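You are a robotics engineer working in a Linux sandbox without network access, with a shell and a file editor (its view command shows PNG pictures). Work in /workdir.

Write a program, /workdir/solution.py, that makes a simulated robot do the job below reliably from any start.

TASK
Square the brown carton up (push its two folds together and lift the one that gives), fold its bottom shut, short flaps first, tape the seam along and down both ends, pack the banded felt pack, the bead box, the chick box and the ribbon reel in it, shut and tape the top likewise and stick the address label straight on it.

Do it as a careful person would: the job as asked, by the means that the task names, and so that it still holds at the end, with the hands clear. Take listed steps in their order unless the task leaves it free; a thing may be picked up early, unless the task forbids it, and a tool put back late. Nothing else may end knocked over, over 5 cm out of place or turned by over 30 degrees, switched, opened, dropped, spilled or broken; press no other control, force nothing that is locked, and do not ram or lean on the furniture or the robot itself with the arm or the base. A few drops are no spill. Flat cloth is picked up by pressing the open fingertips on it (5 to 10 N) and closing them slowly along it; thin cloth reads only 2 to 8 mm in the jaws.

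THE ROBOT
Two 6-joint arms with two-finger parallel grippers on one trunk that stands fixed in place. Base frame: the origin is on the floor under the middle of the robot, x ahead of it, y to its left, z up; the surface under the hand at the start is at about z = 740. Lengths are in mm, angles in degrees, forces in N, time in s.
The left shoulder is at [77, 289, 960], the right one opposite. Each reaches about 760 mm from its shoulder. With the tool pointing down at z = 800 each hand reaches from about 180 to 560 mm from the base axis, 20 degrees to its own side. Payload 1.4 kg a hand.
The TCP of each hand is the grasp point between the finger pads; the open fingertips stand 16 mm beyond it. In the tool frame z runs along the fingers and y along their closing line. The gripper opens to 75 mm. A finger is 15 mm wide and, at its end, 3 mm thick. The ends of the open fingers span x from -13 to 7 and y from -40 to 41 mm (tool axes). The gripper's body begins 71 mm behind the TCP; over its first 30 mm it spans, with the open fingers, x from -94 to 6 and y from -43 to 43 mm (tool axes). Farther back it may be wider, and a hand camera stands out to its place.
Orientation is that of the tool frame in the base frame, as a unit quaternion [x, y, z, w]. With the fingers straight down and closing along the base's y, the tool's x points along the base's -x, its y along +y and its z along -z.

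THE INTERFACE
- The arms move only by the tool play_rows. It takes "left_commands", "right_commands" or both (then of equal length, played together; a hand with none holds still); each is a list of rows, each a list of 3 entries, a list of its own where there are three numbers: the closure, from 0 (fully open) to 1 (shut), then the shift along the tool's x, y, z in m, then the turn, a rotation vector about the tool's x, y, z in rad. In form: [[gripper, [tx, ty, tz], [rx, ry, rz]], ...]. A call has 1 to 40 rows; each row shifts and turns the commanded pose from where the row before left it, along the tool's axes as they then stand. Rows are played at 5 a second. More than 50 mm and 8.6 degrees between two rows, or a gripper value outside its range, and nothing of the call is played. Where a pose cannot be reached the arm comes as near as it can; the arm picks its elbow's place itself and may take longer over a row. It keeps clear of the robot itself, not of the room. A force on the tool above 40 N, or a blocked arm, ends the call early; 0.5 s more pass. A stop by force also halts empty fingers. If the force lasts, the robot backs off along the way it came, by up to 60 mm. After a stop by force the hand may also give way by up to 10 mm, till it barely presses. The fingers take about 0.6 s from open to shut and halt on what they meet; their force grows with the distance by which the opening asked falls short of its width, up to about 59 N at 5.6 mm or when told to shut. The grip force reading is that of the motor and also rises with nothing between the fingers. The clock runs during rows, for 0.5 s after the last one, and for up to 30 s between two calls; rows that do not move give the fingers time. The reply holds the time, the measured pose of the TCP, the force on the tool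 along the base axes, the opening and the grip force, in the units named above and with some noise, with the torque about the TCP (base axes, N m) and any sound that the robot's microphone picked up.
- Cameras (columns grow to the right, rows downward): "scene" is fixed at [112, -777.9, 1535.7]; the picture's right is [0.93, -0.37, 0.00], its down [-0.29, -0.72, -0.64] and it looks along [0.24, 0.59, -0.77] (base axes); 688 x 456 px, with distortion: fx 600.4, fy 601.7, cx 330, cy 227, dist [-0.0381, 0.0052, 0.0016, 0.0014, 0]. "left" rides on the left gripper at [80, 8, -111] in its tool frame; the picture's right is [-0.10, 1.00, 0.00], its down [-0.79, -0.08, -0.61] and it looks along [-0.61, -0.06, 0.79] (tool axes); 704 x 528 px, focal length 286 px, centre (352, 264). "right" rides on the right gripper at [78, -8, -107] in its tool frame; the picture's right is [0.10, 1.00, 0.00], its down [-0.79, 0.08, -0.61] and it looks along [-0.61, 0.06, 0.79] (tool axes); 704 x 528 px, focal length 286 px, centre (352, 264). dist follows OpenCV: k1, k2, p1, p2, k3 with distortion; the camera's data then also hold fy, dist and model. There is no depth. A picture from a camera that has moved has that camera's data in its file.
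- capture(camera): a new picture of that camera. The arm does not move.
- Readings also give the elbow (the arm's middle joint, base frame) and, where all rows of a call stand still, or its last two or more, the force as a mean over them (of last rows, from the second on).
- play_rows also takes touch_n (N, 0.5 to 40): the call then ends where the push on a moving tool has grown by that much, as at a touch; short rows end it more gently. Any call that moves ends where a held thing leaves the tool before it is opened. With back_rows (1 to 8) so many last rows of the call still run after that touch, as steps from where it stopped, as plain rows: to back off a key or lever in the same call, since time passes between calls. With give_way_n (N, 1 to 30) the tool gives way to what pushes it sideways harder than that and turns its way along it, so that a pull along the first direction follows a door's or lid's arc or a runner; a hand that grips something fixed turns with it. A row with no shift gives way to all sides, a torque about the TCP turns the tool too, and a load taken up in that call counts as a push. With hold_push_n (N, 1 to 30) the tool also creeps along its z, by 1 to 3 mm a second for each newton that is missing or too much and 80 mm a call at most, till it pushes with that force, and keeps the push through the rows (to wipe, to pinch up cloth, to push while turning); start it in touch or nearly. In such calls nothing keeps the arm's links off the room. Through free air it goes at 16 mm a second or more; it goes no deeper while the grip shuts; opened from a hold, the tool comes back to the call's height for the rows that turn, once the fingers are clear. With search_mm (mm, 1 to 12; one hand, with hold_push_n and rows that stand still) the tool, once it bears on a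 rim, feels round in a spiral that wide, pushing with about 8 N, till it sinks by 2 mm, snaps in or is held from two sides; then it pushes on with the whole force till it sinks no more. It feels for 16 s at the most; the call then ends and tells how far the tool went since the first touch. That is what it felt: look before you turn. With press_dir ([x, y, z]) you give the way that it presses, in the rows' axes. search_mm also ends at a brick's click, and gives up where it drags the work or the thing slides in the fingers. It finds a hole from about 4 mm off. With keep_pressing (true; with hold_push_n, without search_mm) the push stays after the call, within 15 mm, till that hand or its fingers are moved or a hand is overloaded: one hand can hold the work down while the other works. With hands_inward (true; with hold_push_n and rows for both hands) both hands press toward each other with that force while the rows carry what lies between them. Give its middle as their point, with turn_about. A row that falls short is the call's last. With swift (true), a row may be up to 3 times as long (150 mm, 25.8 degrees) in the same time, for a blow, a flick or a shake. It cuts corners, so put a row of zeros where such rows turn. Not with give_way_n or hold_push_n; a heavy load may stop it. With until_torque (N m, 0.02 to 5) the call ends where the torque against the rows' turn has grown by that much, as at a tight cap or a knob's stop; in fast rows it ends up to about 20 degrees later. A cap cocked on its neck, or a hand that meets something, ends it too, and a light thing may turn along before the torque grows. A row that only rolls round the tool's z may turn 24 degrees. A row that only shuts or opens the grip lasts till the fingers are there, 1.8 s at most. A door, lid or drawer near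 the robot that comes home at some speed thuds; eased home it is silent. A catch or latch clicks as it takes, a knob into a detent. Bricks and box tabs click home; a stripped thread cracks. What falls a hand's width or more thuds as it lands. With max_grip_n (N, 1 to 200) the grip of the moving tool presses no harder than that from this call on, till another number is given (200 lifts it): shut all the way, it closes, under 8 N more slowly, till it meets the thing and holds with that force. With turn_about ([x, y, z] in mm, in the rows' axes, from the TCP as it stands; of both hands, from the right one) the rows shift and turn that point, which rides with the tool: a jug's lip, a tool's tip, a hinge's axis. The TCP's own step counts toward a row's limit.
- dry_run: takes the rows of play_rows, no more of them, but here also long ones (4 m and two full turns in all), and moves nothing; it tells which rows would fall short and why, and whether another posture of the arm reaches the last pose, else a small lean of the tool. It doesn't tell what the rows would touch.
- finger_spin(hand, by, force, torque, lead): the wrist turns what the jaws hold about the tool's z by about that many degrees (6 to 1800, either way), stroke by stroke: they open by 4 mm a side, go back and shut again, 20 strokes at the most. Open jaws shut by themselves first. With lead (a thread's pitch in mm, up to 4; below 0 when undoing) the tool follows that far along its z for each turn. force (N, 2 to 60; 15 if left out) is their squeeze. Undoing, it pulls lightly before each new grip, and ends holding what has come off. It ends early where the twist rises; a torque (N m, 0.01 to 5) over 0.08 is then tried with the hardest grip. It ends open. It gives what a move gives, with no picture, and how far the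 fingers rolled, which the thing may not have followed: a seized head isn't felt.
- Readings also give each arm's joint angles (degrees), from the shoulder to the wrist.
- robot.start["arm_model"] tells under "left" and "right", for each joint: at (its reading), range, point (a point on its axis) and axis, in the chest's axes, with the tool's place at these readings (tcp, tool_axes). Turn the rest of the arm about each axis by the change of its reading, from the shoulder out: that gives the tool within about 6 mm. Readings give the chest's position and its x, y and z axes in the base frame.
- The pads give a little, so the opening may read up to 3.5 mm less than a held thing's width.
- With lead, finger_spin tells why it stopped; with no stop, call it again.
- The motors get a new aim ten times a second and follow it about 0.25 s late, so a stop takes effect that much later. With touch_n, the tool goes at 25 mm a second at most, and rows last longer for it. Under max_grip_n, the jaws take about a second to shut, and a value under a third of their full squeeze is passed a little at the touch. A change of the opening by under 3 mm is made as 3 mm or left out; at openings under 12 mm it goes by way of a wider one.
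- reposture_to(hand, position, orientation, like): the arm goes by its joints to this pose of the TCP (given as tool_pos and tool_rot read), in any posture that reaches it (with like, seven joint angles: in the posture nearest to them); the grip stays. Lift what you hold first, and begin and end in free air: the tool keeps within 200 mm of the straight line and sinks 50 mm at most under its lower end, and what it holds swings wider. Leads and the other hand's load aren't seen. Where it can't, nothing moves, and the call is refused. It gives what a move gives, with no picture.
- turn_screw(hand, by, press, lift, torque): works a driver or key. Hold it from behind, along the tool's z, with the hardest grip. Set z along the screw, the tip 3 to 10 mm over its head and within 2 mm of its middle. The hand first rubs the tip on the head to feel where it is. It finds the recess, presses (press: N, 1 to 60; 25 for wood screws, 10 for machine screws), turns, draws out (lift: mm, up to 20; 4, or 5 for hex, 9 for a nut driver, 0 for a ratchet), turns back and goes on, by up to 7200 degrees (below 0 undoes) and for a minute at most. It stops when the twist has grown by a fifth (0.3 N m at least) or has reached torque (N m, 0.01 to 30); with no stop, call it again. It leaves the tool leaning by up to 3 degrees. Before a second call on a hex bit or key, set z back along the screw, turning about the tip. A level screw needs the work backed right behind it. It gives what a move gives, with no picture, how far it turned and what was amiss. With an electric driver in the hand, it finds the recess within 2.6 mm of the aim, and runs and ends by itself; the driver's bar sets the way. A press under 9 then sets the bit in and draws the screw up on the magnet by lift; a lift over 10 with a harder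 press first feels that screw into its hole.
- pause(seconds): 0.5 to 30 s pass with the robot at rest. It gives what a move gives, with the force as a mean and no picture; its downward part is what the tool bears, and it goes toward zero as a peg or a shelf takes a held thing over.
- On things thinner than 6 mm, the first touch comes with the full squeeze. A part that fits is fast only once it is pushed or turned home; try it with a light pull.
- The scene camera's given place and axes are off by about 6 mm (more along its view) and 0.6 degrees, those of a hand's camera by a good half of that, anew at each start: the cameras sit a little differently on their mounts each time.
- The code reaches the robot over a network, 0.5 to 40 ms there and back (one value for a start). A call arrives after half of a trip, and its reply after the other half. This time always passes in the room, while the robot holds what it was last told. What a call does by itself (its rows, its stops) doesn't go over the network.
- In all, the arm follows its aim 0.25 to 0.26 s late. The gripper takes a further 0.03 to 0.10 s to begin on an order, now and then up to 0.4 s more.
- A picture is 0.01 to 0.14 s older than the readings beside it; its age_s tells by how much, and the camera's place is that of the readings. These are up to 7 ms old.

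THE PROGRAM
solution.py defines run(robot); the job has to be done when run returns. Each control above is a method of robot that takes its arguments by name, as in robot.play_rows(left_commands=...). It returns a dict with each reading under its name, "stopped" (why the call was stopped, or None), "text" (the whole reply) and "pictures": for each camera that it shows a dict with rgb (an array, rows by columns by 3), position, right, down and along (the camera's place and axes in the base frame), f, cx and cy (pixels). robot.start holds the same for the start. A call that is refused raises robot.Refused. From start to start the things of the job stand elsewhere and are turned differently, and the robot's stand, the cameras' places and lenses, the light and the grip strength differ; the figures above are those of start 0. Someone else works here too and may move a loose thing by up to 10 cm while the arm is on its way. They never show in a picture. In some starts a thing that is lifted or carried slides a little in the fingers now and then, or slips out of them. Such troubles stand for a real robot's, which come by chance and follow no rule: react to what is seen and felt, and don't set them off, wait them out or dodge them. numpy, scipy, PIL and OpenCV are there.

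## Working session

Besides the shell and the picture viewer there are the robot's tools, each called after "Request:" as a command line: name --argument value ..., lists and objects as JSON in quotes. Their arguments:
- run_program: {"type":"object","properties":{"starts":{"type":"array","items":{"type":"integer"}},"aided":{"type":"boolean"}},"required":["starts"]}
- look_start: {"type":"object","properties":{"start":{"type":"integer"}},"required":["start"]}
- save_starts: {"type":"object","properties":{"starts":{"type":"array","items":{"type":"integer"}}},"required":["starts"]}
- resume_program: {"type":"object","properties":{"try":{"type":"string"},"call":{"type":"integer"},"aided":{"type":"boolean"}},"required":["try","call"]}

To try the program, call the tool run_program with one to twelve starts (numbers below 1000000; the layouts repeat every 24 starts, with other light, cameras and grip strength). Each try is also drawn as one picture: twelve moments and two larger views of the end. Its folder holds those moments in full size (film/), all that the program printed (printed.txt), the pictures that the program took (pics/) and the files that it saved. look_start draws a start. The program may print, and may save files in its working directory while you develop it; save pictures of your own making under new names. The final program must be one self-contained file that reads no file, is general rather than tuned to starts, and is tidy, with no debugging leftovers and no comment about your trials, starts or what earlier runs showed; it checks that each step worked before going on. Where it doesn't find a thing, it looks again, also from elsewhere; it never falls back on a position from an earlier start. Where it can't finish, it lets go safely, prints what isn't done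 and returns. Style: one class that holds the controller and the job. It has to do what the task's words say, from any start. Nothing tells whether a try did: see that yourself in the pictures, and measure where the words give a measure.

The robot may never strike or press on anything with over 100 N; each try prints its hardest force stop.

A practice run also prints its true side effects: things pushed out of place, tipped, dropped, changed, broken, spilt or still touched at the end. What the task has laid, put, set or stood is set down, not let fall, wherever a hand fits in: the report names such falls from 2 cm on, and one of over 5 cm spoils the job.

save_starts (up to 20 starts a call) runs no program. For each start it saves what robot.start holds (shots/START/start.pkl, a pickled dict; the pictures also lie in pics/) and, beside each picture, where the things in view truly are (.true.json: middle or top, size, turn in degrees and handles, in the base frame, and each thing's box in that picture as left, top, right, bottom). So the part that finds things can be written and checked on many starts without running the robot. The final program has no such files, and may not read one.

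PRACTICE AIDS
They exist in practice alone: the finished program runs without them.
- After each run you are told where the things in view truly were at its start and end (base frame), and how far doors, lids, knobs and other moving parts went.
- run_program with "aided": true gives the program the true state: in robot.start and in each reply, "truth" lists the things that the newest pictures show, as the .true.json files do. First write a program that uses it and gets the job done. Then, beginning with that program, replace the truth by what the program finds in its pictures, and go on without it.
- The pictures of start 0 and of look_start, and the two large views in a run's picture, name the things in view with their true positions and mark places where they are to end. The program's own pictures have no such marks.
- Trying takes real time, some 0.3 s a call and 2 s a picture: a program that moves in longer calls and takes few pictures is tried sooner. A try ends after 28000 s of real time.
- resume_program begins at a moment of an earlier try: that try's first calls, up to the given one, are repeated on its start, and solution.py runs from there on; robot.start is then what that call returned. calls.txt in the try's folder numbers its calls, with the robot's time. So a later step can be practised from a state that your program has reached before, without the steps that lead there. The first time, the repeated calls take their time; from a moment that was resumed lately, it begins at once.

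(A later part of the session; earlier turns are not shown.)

Request:
resume_program --try "072_start1" --call 111 --aided true

```text
start 1: the program ran to its end; ended at 259 s after 9 calls; force stops 0; side effects: post carton back bottom is still touched; post gun is still touched; picture: runs/073_start1/film.png
truly, at the start (base frame, mm): brown carton middle [433.0, -105.0, 742.0], turned -90.0 degrees; banded felt pack middle [288.0, 242.0, 753.0], turned 80.0 degrees; brown carton inside top [391.0, -105.0, 818.0], turned -90.0 degrees; bead box middle [372.0, 131.0, 754.0], turned 160.0 degrees; chick box middle [629.0, 25.0, 757.0], turned 136.0 degrees; ribbon reel middle [415.0, 279.0, 752.0], turned 103.0 degrees; address label middle [588.0, 155.0, 815.0], turned -90.0 degrees; brown carton left bottom flap middle [351.0, -70.0, 748.0], turned to 0.0 degrees (shut 90.0, open 0.0); brown carton front bottom flap middle [347.0, -105.0, 742.0], turned to 0.0 degrees (shut 90.0, open 0.0); brown carton left wall middle [433.0, -70.0, 748.0], turned to 2.0 degrees (shut 90.0, open 0.0); brown carton back bottom flap middle [347.0, -255.0, 751.0], turned to 0.0 degrees (shut 90.0, open 0.0); brown carton back wall middle [433.0, -255.0, 751.0], turned to 178.0 degrees (shut 90.0, open 0.0); brown carton right bottom flap middle [351.0, -290.0, 744.0], turned to -0.0 degrees (shut 90.0, open 0.0); brown carton left top flap middle [515.0, -70.0, 748.0], turned to 0.0 degrees (shut 90.0, open 0.0); brown carton front top flap middle [519.0, -105.0, 742.0], turned to 0.0 degrees (shut 90.0, open 0.0); brown carton right wall middle [433.0, -290.0, 744.0], turned to 2.0 degrees (shut 90.0, open 0.0)
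truly, at the end (base frame, mm): brown carton middle [326.0, -128.0, 864.0], turned -36.0 degrees; banded felt pack middle [288.0, 242.0, 753.0], turned 80.0 degrees; brown carton inside top [371.0, -66.0, 906.0], turned -36.0 degrees; bead box middle [372.0, 131.0, 754.0], turned 160.0 degrees; chick box middle [629.0, 25.0, 757.0], turned 136.0 degrees; ribbon reel middle [415.0, 279.0, 752.0], turned 103.0 degrees; address label middle [588.0, 155.0, 815.0], turned -90.0 degrees; brown carton back bottom flap middle [399.0, -38.0, 912.0], turned to 90.4 degrees (shut 90.0, open 0.0); red tape gun middle [187.0, 64.0, 1092.0], turned -37.0 degrees; brown carton back wall middle [421.0, -7.0, 864.0], turned to 92.6 degrees (shut 90.0, open 0.0); brown carton right bottom flap middle [435.0, -109.0, 906.0], turned to 92.9 degrees (shut 90.0, open 0.0); brown carton front bottom flap middle [349.0, -97.0, 912.0], turned to 90.3 degrees (shut 90.0, open 0.0); brown carton left bottom flap middle [313.0, -26.0, 907.0], turned to 91.4 degrees (shut 90.0, open 0.0); brown carton right wall middle [465.0, -133.0, 864.0], turned to 87.4 degrees (shut 90.0, open 0.0); brown carton left wall middle [283.0, -2.0, 864.0], turned to 87.4 degrees (shut 90.0, open 0.0); brown carton right top flap middle [465.0, -133.0, 781.0], turned to 0.0 degrees (shut 90.0, open 0.0)
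truly, parts that move: brown carton left bottom flap turns from 90 (shut) to 0 (open) degrees: 0 at the start, 0 to 91.4 on the way, 91.4 at the end; brown carton front bottom flap turns from 90 (shut) to 0 (open) degrees: 0 at the start, 0 to 90.3 on the way, 90.3 at the end; brown carton left wall turns from 90 (shut) to 0 (open) degrees: 2 at the start, 2 to 87.4 on the way, 87.4 at the end; brown carton back bottom flap turns from 90 (shut) to 0 (open) degrees: 0 at the start, 0 to 90.4 on the way, 90.4 at the end; brown carton back wall turns from 90 (shut) to 0 (open) degrees: 178 at the start, 92.6 to 178 on the way, 92.6 at the end; brown carton right bottom flap turns from 90 (shut) to 0 (open) degrees: -0 at the start, -0 to 92.9 on the way, 92.9 at the end; brown carton left top flap turns from 90 (shut) to 0 (open) degrees: 0 at the start, 0 to 0 on the way, 0 at the end; brown carton front top flap turns from 90 (shut) to 0 (open) degrees: 0 at the start, 0 to 0 on the way, 0 at the end
```

```bash
cd /workdir; d=$(./last.sh); cut -c1-170 $d/log.txt | sed 's/ lbf.*rw:8.//';  python3 tile.py o 2 2.2 $d/t2.png:100,60,370,310 $d/t3.png:100,60,370,310
```

```text
112 249.5  125  18 -52 at [121 -1 19] tau-52 F [-5.4 -0.9 -1.6] sh [-6 0 0] slip [-3 -6 3] box [-2 1 -0] 144 bbf:90 fbf:90 gap59
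  !! 113  {'heard': 'rip'}
113 250.4  125   8 -52 at [121 -2 8] tau-52 F [-5.2 -1.1 -1.6] sh [-6 0 0] slip [-3 -4 2] box [-2 1 -0] 144 bbf:90 fbf:90 gap62
114 251.7  125   7 -44 at [122 -1 5] tau-44 F [-3.0 -1.1 -1.4] sh [-6 0 0] slip [-2 -4 2] box [-2 1 -0] 144 bbf:90 fbf:90 gap63
  !! 115  {'heard': 'snap'}
115 253.0  125   6 -37 at [124 -3 4] tau-37 F [-3.0 -0.6 -0.9] sh [-6 0 0] slip [-2 -4 2] box [-2 1 -0] 144 bbf:90 fbf:90 gap61
117 254.2  140  11 -37 at [125 4 7] tau-38 F [-1.2 1.0 0.9] sh [-6 0 0] slip [-1 -3 1] box [-2 1 -0] 144 bbf:90 fbf:90 gap65
118 256.3  165  36 -37 at [142 7 37] tau-40 F [0.5 1.5 1.3] sh [-6 0 0] slip [-1 -2 1] box [-2 1 -0] 144 bbf:90 fbf:90 gap61
119 259.0  185  86 -37 at [178 1 87] tau-38 F [0.3 0.6 0.6] sh [-6 0 0] slip [-1 -4 2] box [-2 1 -0] 144 bbf:90 fbf:90 gap61
```

View /workdir/v/o.png

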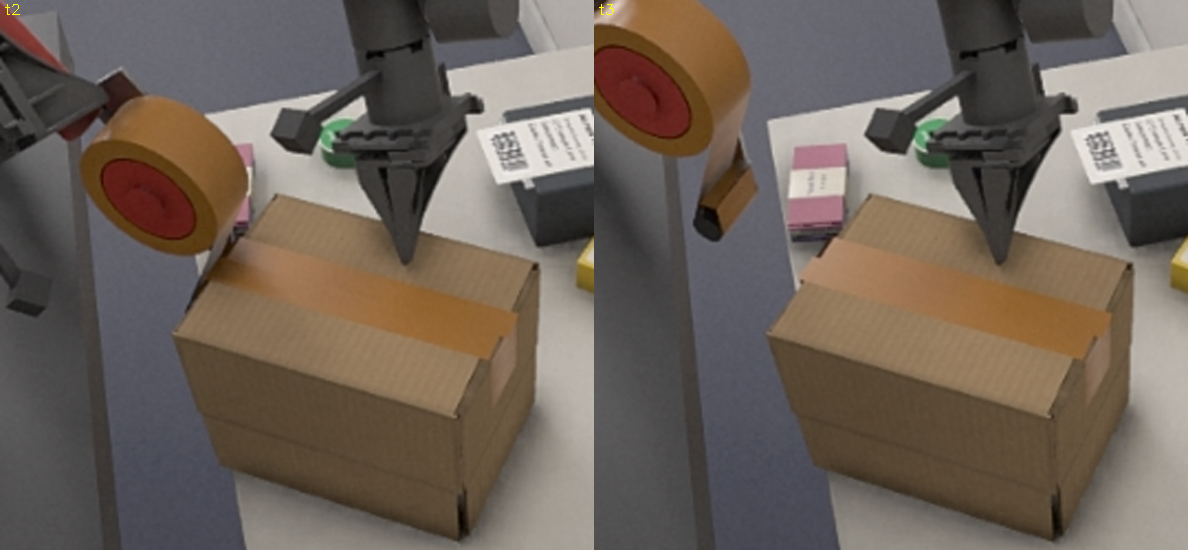

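```bash
cd /workdir
cat >> x3.py <<'E'
def look(g,hand,target,dist=260,name=None,dirs=None,blocks=None):
    cam=A(80,0,-111); view=apply(ATTITUDES,unit(A(-.12,0,1)))
    w=g.plan_one(hand,'look',[dict(place=target-dist*view,axes=ATTITUDES,blocks=blocks or g.surroundings(),dislike=0 if dirs is None else 30*(1-view@unit(dirs)))],cam,g.opening[hand])
    g.travel({hand:w['q'][0]},blocks=blocks); return g.snap(hand,name)
E
cat > solution.py <<'E'
import sys; sys.path.insert(0,'/workdir')
from x3 import *
@guarded
def run(robot):
    g=Dev(robot,CAL1,at=(73,120)); g.true_things(); explain(g); g.forget('red')
    box=upright(*g.show()); c,B=box
    g.lift_off('left',50*Z); g.travel({'left':A(-20,-10,100,60,90,0)})
    g.lay_gun(g.mem['gun2']); g.snap('right'); print(f1(g.true_gun()[0]-g.mem['gun2'][0]))
    g.travel({'right':A(20,-10,100,60,90,0)})
    look(g,'left',c-B[:,0]*113,200,'e0',B[:,0]-.3*Z)
    g.show('e1')
E
./fk.sh 1
```

```text
131 285.0 BOX [374 -68 864] az144  bbf:90 fbf:90 lbf:91 rbf:93 rw:87
```

Request:
resume_program --try "073_start1" --call 120 --aided true

```text
start 1: the program ran to its end; ended at 287 s after 11 calls; force stops 0; side effects: none; picture: runs/074_start1/film.png
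truly, at the start (base frame, mm): brown carton middle [433.0, -105.0, 742.0], turned -90.0 degrees; banded felt pack middle [288.0, 242.0, 753.0], turned 80.0 degrees; brown carton inside top [391.0, -105.0, 818.0], turned -90.0 degrees; bead box middle [372.0, 131.0, 754.0], turned 160.0 degrees; chick box middle [629.0, 25.0, 757.0], turned 136.0 degrees; ribbon reel middle [415.0, 279.0, 752.0], turned 103.0 degrees; address label middle [588.0, 155.0, 815.0], turned -90.0 degrees; brown carton left bottom flap middle [351.0, -70.0, 748.0], turned to 0.0 degrees (shut 90.0, open 0.0); brown carton front bottom flap middle [347.0, -105.0, 742.0], turned to 0.0 degrees (shut 90.0, open 0.0); brown carton left wall middle [433.0, -70.0, 748.0], turned to 2.0 degrees (shut 90.0, open 0.0); brown carton back bottom flap middle [347.0, -255.0, 751.0], turned to 0.0 degrees (shut 90.0, open 0.0); brown carton back wall middle [433.0, -255.0, 751.0], turned to 178.0 degrees (shut 90.0, open 0.0); brown carton right bottom flap middle [351.0, -290.0, 744.0], turned to -0.0 degrees (shut 90.0, open 0.0); brown carton left top flap middle [515.0, -70.0, 748.0], turned to 0.0 degrees (shut 90.0, open 0.0); brown carton front top flap middle [519.0, -105.0, 742.0], turned to 0.0 degrees (shut 90.0, open 0.0); brown carton right wall middle [433.0, -290.0, 744.0], turned to 2.0 degrees (shut 90.0, open 0.0)
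truly, at the end (base frame, mm): brown carton middle [326.0, -128.0, 864.0], turned -35.0 degrees; banded felt pack middle [288.0, 242.0, 753.0], turned 80.0 degrees; brown carton inside top [371.0, -65.0, 906.0], turned -35.0 degrees; chick box middle [629.0, 25.0, 757.0], turned 136.0 degrees; ribbon reel middle [415.0, 279.0, 752.0], turned 103.0 degrees; address label middle [588.0, 155.0, 815.0], turned -90.0 degrees; brown carton left wall middle [282.0, -2.0, 864.0], turned to 87.4 degrees (shut 90.0, open 0.0); brown carton left bottom flap middle [312.0, -26.0, 907.0], turned to 91.3 degrees (shut 90.0, open 0.0); brown carton left top flap middle [282.0, -2.0, 782.0], turned to -0.0 degrees (shut 90.0, open 0.0); brown carton front bottom flap middle [348.0, -97.0, 912.0], turned to 90.3 degrees (shut 90.0, open 0.0); brown carton right bottom flap middle [434.0, -109.0, 906.0], turned to 92.9 degrees (shut 90.0, open 0.0); brown carton back bottom flap middle [398.0, -38.0, 912.0], turned to 90.4 degrees (shut 90.0, open 0.0); brown carton front top flap middle [326.0, -128.0, 778.0], turned to 0.5 degrees (shut 90.0, open 0.0); brown carton back wall middle [420.0, -6.0, 864.0], turned to 92.6 degrees (shut 90.0, open 0.0); brown carton right wall middle [464.0, -132.0, 864.0], turned to 87.4 degrees (shut 90.0, open 0.0); brown carton right top flap middle [464.0, -132.0, 782.0], turned to 0.0 degrees (shut 90.0, open 0.0)
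truly, parts that move: brown carton left bottom flap turns from 90 (shut) to 0 (open) degrees: 0 at the start, 0 to 91.4 on the way, 91.3 at the end; brown carton front bottom flap turns from 90 (shut) to 0 (open) degrees: 0 at the start, 0 to 90.3 on the way, 90.3 at the end; brown carton left wall turns from 90 (shut) to 0 (open) degrees: 2 at the start, 2 to 87.4 on the way, 87.4 at the end; brown carton back bottom flap turns from 90 (shut) to 0 (open) degrees: 0 at the start, 0 to 90.4 on the way, 90.4 at the end; brown carton back wall turns from 90 (shut) to 0 (open) degrees: 178 at the start, 92.6 to 178 on the way, 92.6 at the end; brown carton right bottom flap turns from 90 (shut) to 0 (open) degrees: -0 at the start, -0 to 92.9 on the way, 92.9 at the end; brown carton left top flap turns from 90 (shut) to 0 (open) degrees: 0 at the start, 0 to 0 on the way, -0 at the end; brown carton front top flap turns from 90 (shut) to 0 (open) degrees: 0 at the start, 0 to 0.5 on the way, 0.5 at the end
```

```bash
cd /workdir; d=$(./last.sh); cut -c1-170 $d/log.txt | sed 's/ lbf.*rw:8.//';  python3 tile.py o 2 1 $d/e0.png $d/e1.png
```

```text
120 259.0 BOX [374 -68 864] az144  bbf:90 fbf:90
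[-2.0 0.0 0.0]
131 287.3 BOX [373 -67 864] az145  bbf:90 fbf:90
```

View /workdir/v/o.png

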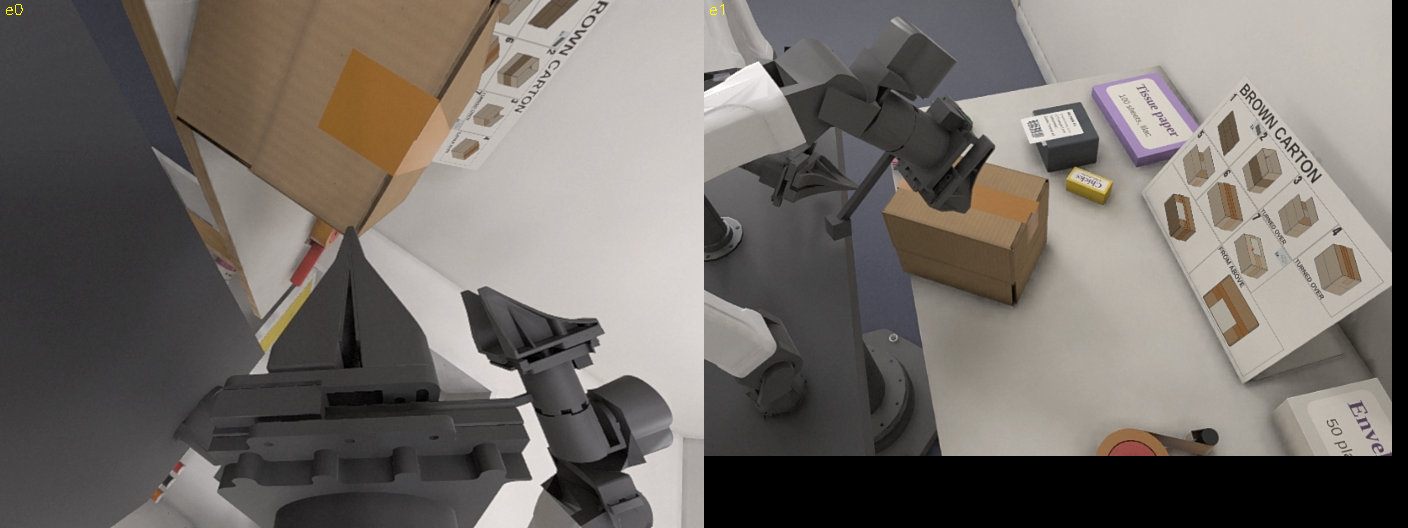

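```bash
cd /workdir
cat > /tmp/s5.py <<'E'
import sys; sys.path.insert(0,'/workdir')
from x3 import *
g=Dev(None,at=(74,131)); g.joint_error={h:np.zeros(6) for h in SIDE}; g.base_error={h:np.zeros(3) for h in SIDE}
g.blocks={k:g.blocks[k] for k in('table','stand')}
def one(x,y,az):
    e=-heading(az); start=(A(x,y,864),np.column_stack([e,np.cross(-Z,e),-Z])); goal=(A(x,y,790),np.column_stack([e,np.cross(Z,e),Z])); out=[]
    for roll in(180,-180):
        try: W=g.plan_carry(start,goal,roll,(2,FLAP)); out.append('%3.0f'%sum(w['cost'] for w in W.values()))
        except Trouble: out.append('  -')
    return '/'.join(out)
for az in eval(sys.argv[1]):
  print('az',az,' y=-120,-60')
  for x in(370,410,450): print('  x',x,'  '.join(one(x,y,az) for y in(-120,-60)))
E
export OMP_NUM_THREADS=1; time (timeout 560 python3 /tmp/s5.py "(110,125)" > /tmp/a.txt &  timeout 560 python3 /tmp/s5.py "(140,150)" > /tmp/b.txt; wait); cat /tmp/a.txt /tmp/b.txt
```

```text
az 110  y=-120,-60
  x 370   -/  -    -/  -
  x 410   -/  -    -/  -
  x 450   -/  -    -/  -
az 125  y=-120,-60
  x 370   -/  -    -/  -
  x 410   -/  -    -/  -
  x 450   -/  -    -/  -
az 140  y=-120,-60
  x 370   -/  -    -/  -
  x 410   -/  -    -/  -
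  x 450   -/  -    -/  -
az 150  y=-120,-60
  x 370   -/  -    -/  -
  x 410   -/  -    -/  -
  x 450   -/  -    -/  -
real	0m7.610s
user	0m13.051s
sys	0m0.815s
```

```bash
cd /workdir; cat > /tmp/s6.py <<'E'
exec(open('/tmp/s5.py').read().split('for az in eval')[0])
import x3
old=g.plan; seen=set()
def plan(hand,knots,point,opening,beside=None,rigid=False,touching=False):
    w=old(hand,knots,point,opening,beside,rigid,touching)
    if w is None and beside is None: print(' no way',hand); why(g,hand,knots[2:-2:2],point,opening,beside,touching,rigid)
    elif beside is None: print(hand,'ok',w['cost'])
    return w
g.plan=plan
print(one(410,-90,140))
E
python3 /tmp/s6.py | cut -c1-130
```

```text
 no way left
   knot 0 reach 36 free 36 apart 36 rigid 36 margin 14 gap 24 arms -99 [61 18 157 -69 112 -4]
   knot 1 reach 48 free 48 apart 48 rigid 35 margin 22 gap 25 arms -99 [68 14 153 -61 125 -27]
   knot 2 reach 48 free 48 apart 48 rigid 20 margin 22 gap 25 arms -99 [68 13 153 -60 125 -27]
   knot 3 reach 14 free 13 apart 13 rigid 1 margin 15 gap 25 arms -99 [62 18 156 -68 115 -9]
   knot 4 reach 7 free 6 apart 6 rigid 0 margin 8 gap 24 arms -99 [62 24 156 -74 115 -9]
   knot 5 reach 9 free 8 apart 8 rigid 0 margin 9 gap 24 arms -99 [62 23 156 -74 115 -9]
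   knot 6 reach 1 free 1 apart 1 rigid 0 margin 2 gap 2 arms -99 [62 31 156 -81 115 -9]
   knot 7 reach 0 free 0 apart 0 rigid 0 margin -9 gap -99 arms -99 [64 46 152 -92 118 -13]
right ok 7.229170768995782
 no way left
   knot 0 reach 36 free 36 apart 36 rigid 36 margin 14 gap 24 arms -99 [61 18 157 -69 112 -4]
   knot 1 reach 48 free 48 apart 48 rigid 36 margin 22 gap 25 arms -99 [68 14 153 -61 125 -27]
   knot 2 reach 48 free 48 apart 48 rigid 21 margin 22 gap 25 arms -99 [68 13 153 -60 125 -27]
   knot 3 reach 14 free 13 apart 13 rigid 2 margin 15 gap 25 arms -99 [62 18 156 -68 115 -9]
   knot 4 reach 7 free 6 apart 6 rigid 0 margin 8 gap 24 arms -99 [62 24 156 -74 115 -9]
   knot 5 reach 9 free 8 apart 8 rigid 0 margin 9 gap 24 arms -99 [62 23 156 -74 115 -9]
   knot 6 reach 1 free 1 apart 1 rigid 0 margin 2 gap 2 arms -99 [62 31 156 -81 115 -9]
   knot 7 reach 0 free 0 apart 0 rigid 0 margin -9 gap -99 arms -99 [64 46 152 -92 118 -13]
right ok 25.06989776879306
  -/  -
```

```bash
cd /workdir; python3 - <<'E'
s=open('/workdir/src/50_turn.py').read()
s=s.replace("press_knot(c + out * (OUTSIDE[0] + gap), out,","press_knot(c + out * (OUTSIDE[0] + gap) + a[:, 2] * 20, out,")
s=s.replace("(-20, -8, 4, 15), (-20, -8, 4, 15))","range(-24, 25, 8), range(-24, 25, 8))").replace("opening=60, rigid","opening=40, rigid")
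open('/workdir/src/50_turn.py','w').write(s)
E
sed -i 's/for y in(-120,-60)/for y in(-200,-150,-100,-50)/; s/for x in(370,410,450)/for x in(370,410,450,490)/; s/y=-120,-60/y=-200..-50/' /tmp/s5.py
export OMP_NUM_THREADS=1; time (timeout 560 python3 /tmp/s5.py "(110,125)" > /tmp/a.txt &  timeout 560 python3 /tmp/s5.py "(140,150)" > /tmp/b.txt; wait); cat /tmp/a.txt /tmp/b.txt
```

```text
az 110  y=-200..-50
  x 370   -/  -    -/  -    -/  -    -/  -
  x 410   -/  -    -/  -    -/  -    -/  -
  x 450   -/  -    -/  -    -/  -    -/  -
  x 490  55/  -    -/  -    -/  -    -/  -
az 125  y=-200..-50
  x 370   -/  -    -/  -    -/  -    -/  -
  x 410   -/  -    -/  -    -/  -    -/  -
  x 450   -/  -    -/  -    -/  -    -/  -
  x 490   -/  -    -/  -    -/  -    -/  -
az 140  y=-200..-50
  x 370   -/  -    -/  -    -/  -    -/  -
  x 410   -/  -    -/  -    -/  -    -/  -
  x 450   -/  -    -/  -    -/  -    -/  -
  x 490   -/  -    -/  -    -/  -    -/  -
az 150  y=-200..-50
  x 370   -/  -    -/  -    -/  -    -/  -
  x 410   -/  -    -/  -    -/  -    -/  -
  x 450   -/  -    -/  -    -/  -    -/  -
  x 490   -/190    -/  -    -/  -    -/  -
real	0m21.026s
user	0m38.350s
sys	0m1.168s
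```

```bash
cd /workdir; python3 - <<'E'
s=open('/workdir/src/50_turn.py').read()
s=s.replace("+ a[:, 2] * 20, out,","+ a @ spot, out,").replace("roll, ends, squeeze=8.0","roll, ends, spot, squeeze=8.0")
open('/workdir/src/50_turn.py','w').write(s)
E
cat > /tmp/s5.py <<'E'
import sys; sys.path.insert(0,'/workdir')
from x3 import *
g=Dev(None,at=(74,131)); g.joint_error={h:np.zeros(6) for h in SIDE}; g.base_error={h:np.zeros(3) for h in SIDE}
g.blocks={k:g.blocks[k] for k in('table','stand')}; g.reading={**g.reading}
park={'left':A(-20,-10,100,60,90,0),'right':A(-20,-10,100,60,90,0)}; g.angles=lambda h:park[h]
def one(x,y,az,roll):
    e=-heading(az); B=np.column_stack([e,np.cross(-Z,e),-Z]); M=turn(e,roll)@B; C=turn(e,roll)@M
    P=[(A(x,y,864),B),(A(x,y,818.5),M),(A(x,y,790),C)]; out=[]
    for a,b in zip(P,P[1:]):
        up=a[1].T@Z+b[1].T@Z; spot=up*A(0,30,15)
        try: W=g.plan_carry(a,b,roll,(2,FLAP),spot); out.append('%3.0f'%sum(w['cost'] for w in W.values()))
        except Trouble: out.append('  -')
    return ','.join(out)
for az in eval(sys.argv[1]):
  print('az',az,' y=-150,-100,-50')
  for x in(370,410,450): print('  x',x,'   '.join('/'.join(one(x,y,az,r) for r in(90,-90)) for y in(-150,-100,-50)))
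E
export OMP_NUM_THREADS=1; time (timeout 560 python3 /tmp/s5.py "(110,125)" > /tmp/a.txt &  timeout 560 python3 /tmp/s5.py "(140,150)" > /tmp/b.txt; wait); cat /tmp/a.txt /tmp/b.txt
```

```text
az 110  y=-150,-100,-50
  x 370  15, 17/ 13, 14    17, 22/ 17, 17    25, 51/ 24, 25
  x 410  13, 14/ 13, 13    13, 15/ 13, 12    18, 19/ 17, 16
  x 450  12, 13/ 12, 12    12, 14/ 12, 12    13, 17/ 12, 13
az 125  y=-150,-100,-50
  x 370  18,  -/ 17, 36    20,  -/ 20, 36     -,  -/ 30,  -
  x 410  16, 24/ 16, 20    16, 29/ 17, 19    23, 45/ 22, 22
  x 450  14, 17/ 14, 17    16, 18/ 15, 19    17, 22/ 17, 19
az 140  y=-150,-100,-50
  x 370   -,  -/  -,  -     -,  -/  -,  -     -,  -/  -,  -
  x 410  24,  -/ 26,  -    24,  -/ 20,  -    26,  -/ 25,  -
  x 450  25, 39/ 29, 43    23, 47/ 21, 41    22,  -/ 20, 44
az 150  y=-150,-100,-50
  x 370   -,  -/  -,  -     -,  -/  -,  -     -,  -/  -,  -
  x 410   -,  -/  -,  -     -,  -/  -,  -     -,  -/  -,  -
  x 450  48,  -/ 61,  -    36,  -/ 33,  -    29,  -/ 29,  -
real	0m33.151s
user	0m50.304s
sys	0m0.917s
```

```bash
cd /workdir; cat >> src/70_tape.py <<'E'

    def tape(self, box):
        """With the gun in hand, tape up the right end wall, along the seam and down the left end wall, and cut."""
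        centre, axes = box
        lane = dict(box=(centre, axes * vec(-1, -1, 1)), force=0 * Z, shift=0 * Z, heard=[])
        wall, top = OUTSIDE[0] + ROLLER, HALF_HEIGHT + CARD / 2 + ROLLER
        self.hold_flaps(box, self.roller_angles(lane, -98, top, -5))
        self.travel({"right": self.gun_aim(centre + lane["box"][1] @ vec(-152, 0, -5), lane["box"][1] @ rolling(-3))})
        for along in (-145, -134):
            self.roll(lane, along, -5, -3)
        for height, push in ((-5, 3), (-5, 4.5), (-5, 6), (12, 5.5), (30, 5), (43, 4.5), (48, 2)):
            self.roll(lane, -wall, height, -3, X, push)
        if "rip" not in lane["heard"]:
            raise Trouble("the tape didn't take on the end wall")
        for along, height in ((-wall - 2, 58), (-122, top + 1)):
            self.roll(lane, along, height, -3, X, 1, feel=False)
        for along, push in ((-106, 4), (-95, 8), (-80, 9)):
            self.roll(lane, along, top, -3, -Z, push)
        self.lift_off("left", 60 * Z - 50 * axes[:, 0])
        self.park("left")
        for along, tilt in ((-55, -12), (-25, -22), (5, -32), (35, -42), (65, -50), (90, -52)):
            self.roll(lane, along, top, tilt, -Z, 8, mm=8)
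        self.hold_top(box, [self.roller_angles(lane, *step) for step in ((90, top, -52), (wall, -3, -52), (wall, -3, -25))])
        for along, push in ((104, 7), (109, 4), (120, 1)):
            self.roll(lane, along, top, -52, -Z, push, feel=False)
        lane["force"][2] = 0
        self.roll(lane, wall + 1, 50, -52, -X, 0, feel=False)
        for height, push in ((44, 2), (41, 5), (27, 5.5), (12, 5.5), (-1, 5.5)):
            self.roll(lane, wall, height, -52, -X, push)
        for height, tilt in ((-1, -44), (-2, -37), (-3, -31), (-3, -25), (0, -18), (2, -12)):
            if "snap" not in lane["heard"]:
                self.roll(lane, wall, height, tilt, -X, 3.5, feel=False)
        if "snap" not in lane["heard"]:
            raise Trouble("the tape wasn't cut")
        self.roll(lane, wall + 5, 0, -40, -X, 0, feel=False)
        self.roll(lane, wall + 40, 40, -40, mm=12)
        self.lift_off("left", 50 * Z)
        self.park("left")
E
python3 - <<'E'
s=open('/workdir/src/70_tape.py').read()
s=s.replace('''        miss = place -''','''        lane["heard"] += str(self.reading["heard"]).replace(",", " ").split()
        miss = place -''')
s=s.replace('''lane["shift"] = lane["shift"] - into * (miss @ into)''','''lane["shift"] = np.clip(lane["shift"] - into * (miss @ into), -12, 12)''')
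open('/workdir/src/70_tape.py','w').write(s)
s=open('/workdir/src/30_control.py').read()
s=s.replace("self.reading = {**self.reading, **reply}",'self.reading = {**self.reading, "heard": None, **reply}')
s=s.replace('''    def arrive(self''','''    def park(self, *hands):
        self.travel({hand: PARKED for hand in hands})

    def arrive(self''')
open('/workdir/src/30_control.py','w').write(s)
s=open('/workdir/src/10_geometry.py').read()
s=s.replace("STROKE = 75.0","PARKED = np.array([-20.0, -10.0, 100.0, 60.0, 90.0, 0.0])\nSTROKE = 75.0")
open('/workdir/src/10_geometry.py','w').write(s)
s=open('/workdir/src/50_turn.py').read()
s=s.replace("def plan_stand(self, hand, start, goal, bend=25.0):","def plan_stand(self, hand, start, goal, ends, bend=28.0):").replace("bend - 90, (FLAP, FLAP))","bend - 90, ends)")
s=s.replace("tube(box, hinge)) for","tube(box, hinge, ends)) for")
s+='''
    def stand_up(self, start, goal, ends):
        """The left hand takes the lying carton by its upper near flap and stands it up."""
        self.blocks["carton"] = whole_carton(start, ends)
        self.park("right")
        ways = {"left": self.plan_stand("left", start, goal, ends)}
        if ways["left"] is None:
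            raise Trouble("the left hand finds no way to stand the carton up")
        last = len(ways["left"]["q"]) - 1
        self.arrive(ways)
        self.follow(ways, [1, 2])
        if not 0.8 < self.jaws("left", 0) < 8:
            raise Trouble("the fingers missed the flap")
        self.holding["left"] = True
        self.follow(ways, range(3, last), mm=12, deg=4)
        self.holding["left"] = False
        self.jaws("left", 30)
        self.follow(ways, [last], mm=12)
        self.blocks["carton"] = whole_carton(goal, ends)

    def lay_down(self, start, goal, ends):
        """Both hands give the standing carton a quarter turn on to its far side."""
        spot = (start[1].T @ Z + goal[1].T @ Z) * vec(0, 30, 15)
        ways = self.plan_carry(start, goal, 90, ends, spot)
        self.blocks["carton"] = whole_carton(start, ends)
        self.arrive(ways)
        self.follow(ways, range(1, len(ways["left"]["q"])), mm=10, deg=3.5)
        self.blocks["carton"] = whole_carton(goal, ends)
'''
open('/workdir/src/50_turn.py','w').write(s)
s=open('/workdir/src/20_carton.py').read()
s=s.replace("def tube(box, hinge):","def tube(box, hinge, ends):").replace("""Blocks for a carton with all flaps out, without the long bottom flap at the hinge.""","Blocks for a carton whose flaps stand out at its ends, without the long bottom flap at the hinge.")
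s=s.replace('''    (centre, axes), reach = box, HALF_HEIGHT + FLAP
    walls = [(side * (OUTSIDE[0] - CARD / 2) * X, vec(CARD / 2, HALF_WIDTH, reach)) for side in (1, -1)]
    walls += [(-hinge[1] * Y, vec(HALF_LENGTH, CARD / 2, reach)), (FLAP / 2 * Z, OUTSIDE + FLAP / 2 * Z)]
    return [(centre + axes @ middle, axes, half) for middle, half in walls]''','''    (centre, axes), out = box, -(HALF_HEIGHT + FLAP / 2) * Z
    flaps = [(out + side * (OUTSIDE[0] - CARD / 2) * X, vec(CARD / 2, HALF_WIDTH, FLAP / 2)) for side in (1, -1)]
    flaps += [(out - hinge[1] * Y, vec(HALF_LENGTH, CARD / 2, FLAP / 2))]
    return [(centre + axes @ middle, axes, half) for middle, half in flaps] + [whole_carton(box, (0, ends[1]))]''')
s+='''

def standing(place, azimuth, height):
    """The pose of a carton whose seam has this azimuth, as it stands with its near end up, before which it lay."""
    along = -heading(azimuth)
    return vec(*place, TABLE + height), np.column_stack([along, np.cross(-Z, along), -Z])


def lying(place, azimuth):
    """The pose of a carton on its long side, with its z away from the robot."""
    along = -heading(azimuth)
    return vec(*place, TABLE + OUTSIDE[1]), np.column_stack([along, -Z, np.cross(Z, along)])
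'''
open('/workdir/src/20_carton.py','w').write(s)
s=open('/workdir/dev.py').read()
s=s.replace("if r.get('stopped') or extra:","if extra.get('heard')=='rip': extra.pop('heard')\n        if r.get('stopped') or extra:")
s=s.replace("r['stopped']=None","r['stopped']=None; r['heard']='rip snap'",1).replace("'pictures','arm_model')}","'pictures','arm_model') and v!='rip snap'}")
open('/workdir/dev.py','w').write(s)
E
cat > solution.py <<'E'
import sys; sys.path.insert(0,'/workdir')
from x3 import *
@guarded
def run(robot):
    g=Dev(robot,CAL1,at=(23,16) if robot else 1); g.true_things(); explain(g); WORK=((415,-95),140)
    start=g.show() if robot else lying((432,-106),91)
    g.stand_up(start,standing(*WORK,127),(FLAP,FLAP))
    def box(n=None): b=g.show(n); return upright(*b) if robot else upright(*standing(*WORK,124))
    g.fold_short(box('s1'),g.true_skew() if robot else 13); g.crease_short(box()); g.fold_long(box()); b=box('s4')
    g.blocks['carton']=whole_carton(b,(FLAP,56))
    gun=g.true_gun() if robot else (A(612,-560,769),turn(Z,5)); d=g.gun_swing(gun); gun2=g.swing_gun(gun,d)
    if robot: gun2=g.true_gun()
    g.take_gun(gun2); g.mem['gun2']=gun2; g.mem['gun0']=gun; g.watch=1; g.tape(b); g.watch=0; g.lay_gun(gun2); b=box('s5')
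    start=b[0],b[1]*A(1,-1,-1); goal=lying((440,-110),110)
    g.watch=2; g.lay_down((b[0],b[1]),(goal[0],goal[1]),(FLAP,2)); g.watch=0
    c,B=g.show('s6'); start=(c,B*A(1,-1,-1)) if robot else goal
    g.stand_up(start,standing(*WORK,53),(FLAP,2)); g.show('s7')
E
./fk.sh 4
```

```text
  File "/workdir/core.py", line 685, in stand_up
    raise Trouble("the left hand finds no way to stand the carton up")
dev.Trouble: the left hand finds no way to stand the carton up
```

```bash
cd /workdir; ls; wc -l src/*.py dev.py x3.py; cat solution.py
```

```text
__pycache__
c0.txt
c1.txt
cal1.py
cal2.py
cal3.py
cal4.py
core.py
dev.py
exp.py
fake.py
fk.sh
fr.py
geo.py
kin.py
last.sh
lay.py
lib.py
ortho.py
pics
runs
s_tape.py
shots
solution.py
src
st
start0
tile.py
v
x.py
x2.py
x3.py
x4.py
  175 src/10_geometry.py
  109 src/20_carton.py
   39 src/25_gun.py
  298 src/30_control.py
   84 src/50_turn.py
   50 src/60_fold.py
  156 src/70_tape.py
  116 dev.py
   55 x3.py
 1082 total
import sys; sys.path.insert(0,'/workdir')
from x3 import *
@guarded
def run(robot):
    g=Dev(robot,CAL1,at=(23,16) if robot else 1); g.true_things(); explain(g); WORK=((415,-95),140)
    start=g.show() if robot else lying((432,-106),91)
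    g.stand_up(start,standing(*WORK,127),(FLAP,FLAP))
    def box(n=None): b=g.show(n); return upright(*b) if robot else upright(*standing(*WORK,124))
    g.fold_short(box('s1'),g.true_skew() if robot else 13); g.crease_short(box()); g.fold_long(box()); b=box('s4')
    g.blocks['carton']=whole_carton(b,(FLAP,56))
    gun=g.true_gun() if robot else (A(612,-560,769),turn(Z,5)); d=g.gun_swing(gun); gun2=g.swing_gun(gun,d)
    if robot: gun2=g.true_gun()
    g.take_gun(gun2); g.mem['gun2']=gun2; g.mem['gun0']=gun; g.watch=1; g.tape(b); g.watch=0; g.lay_gun(gun2); b=box('s5')
    start=b[0],b[1]*A(1,-1,-1); goal=lying((440,-110),110)
    g.watch=2; g.lay_down((b[0],b[1]),(goal[0],goal[1]),(FLAP,2)); g.watch=0
    c,B=g.show('s6'); start=(c,B*A(1,-1,-1)) if robot else goal
    g.stand_up(start,standing(*WORK,53),(FLAP,2)); g.show('s7')
```

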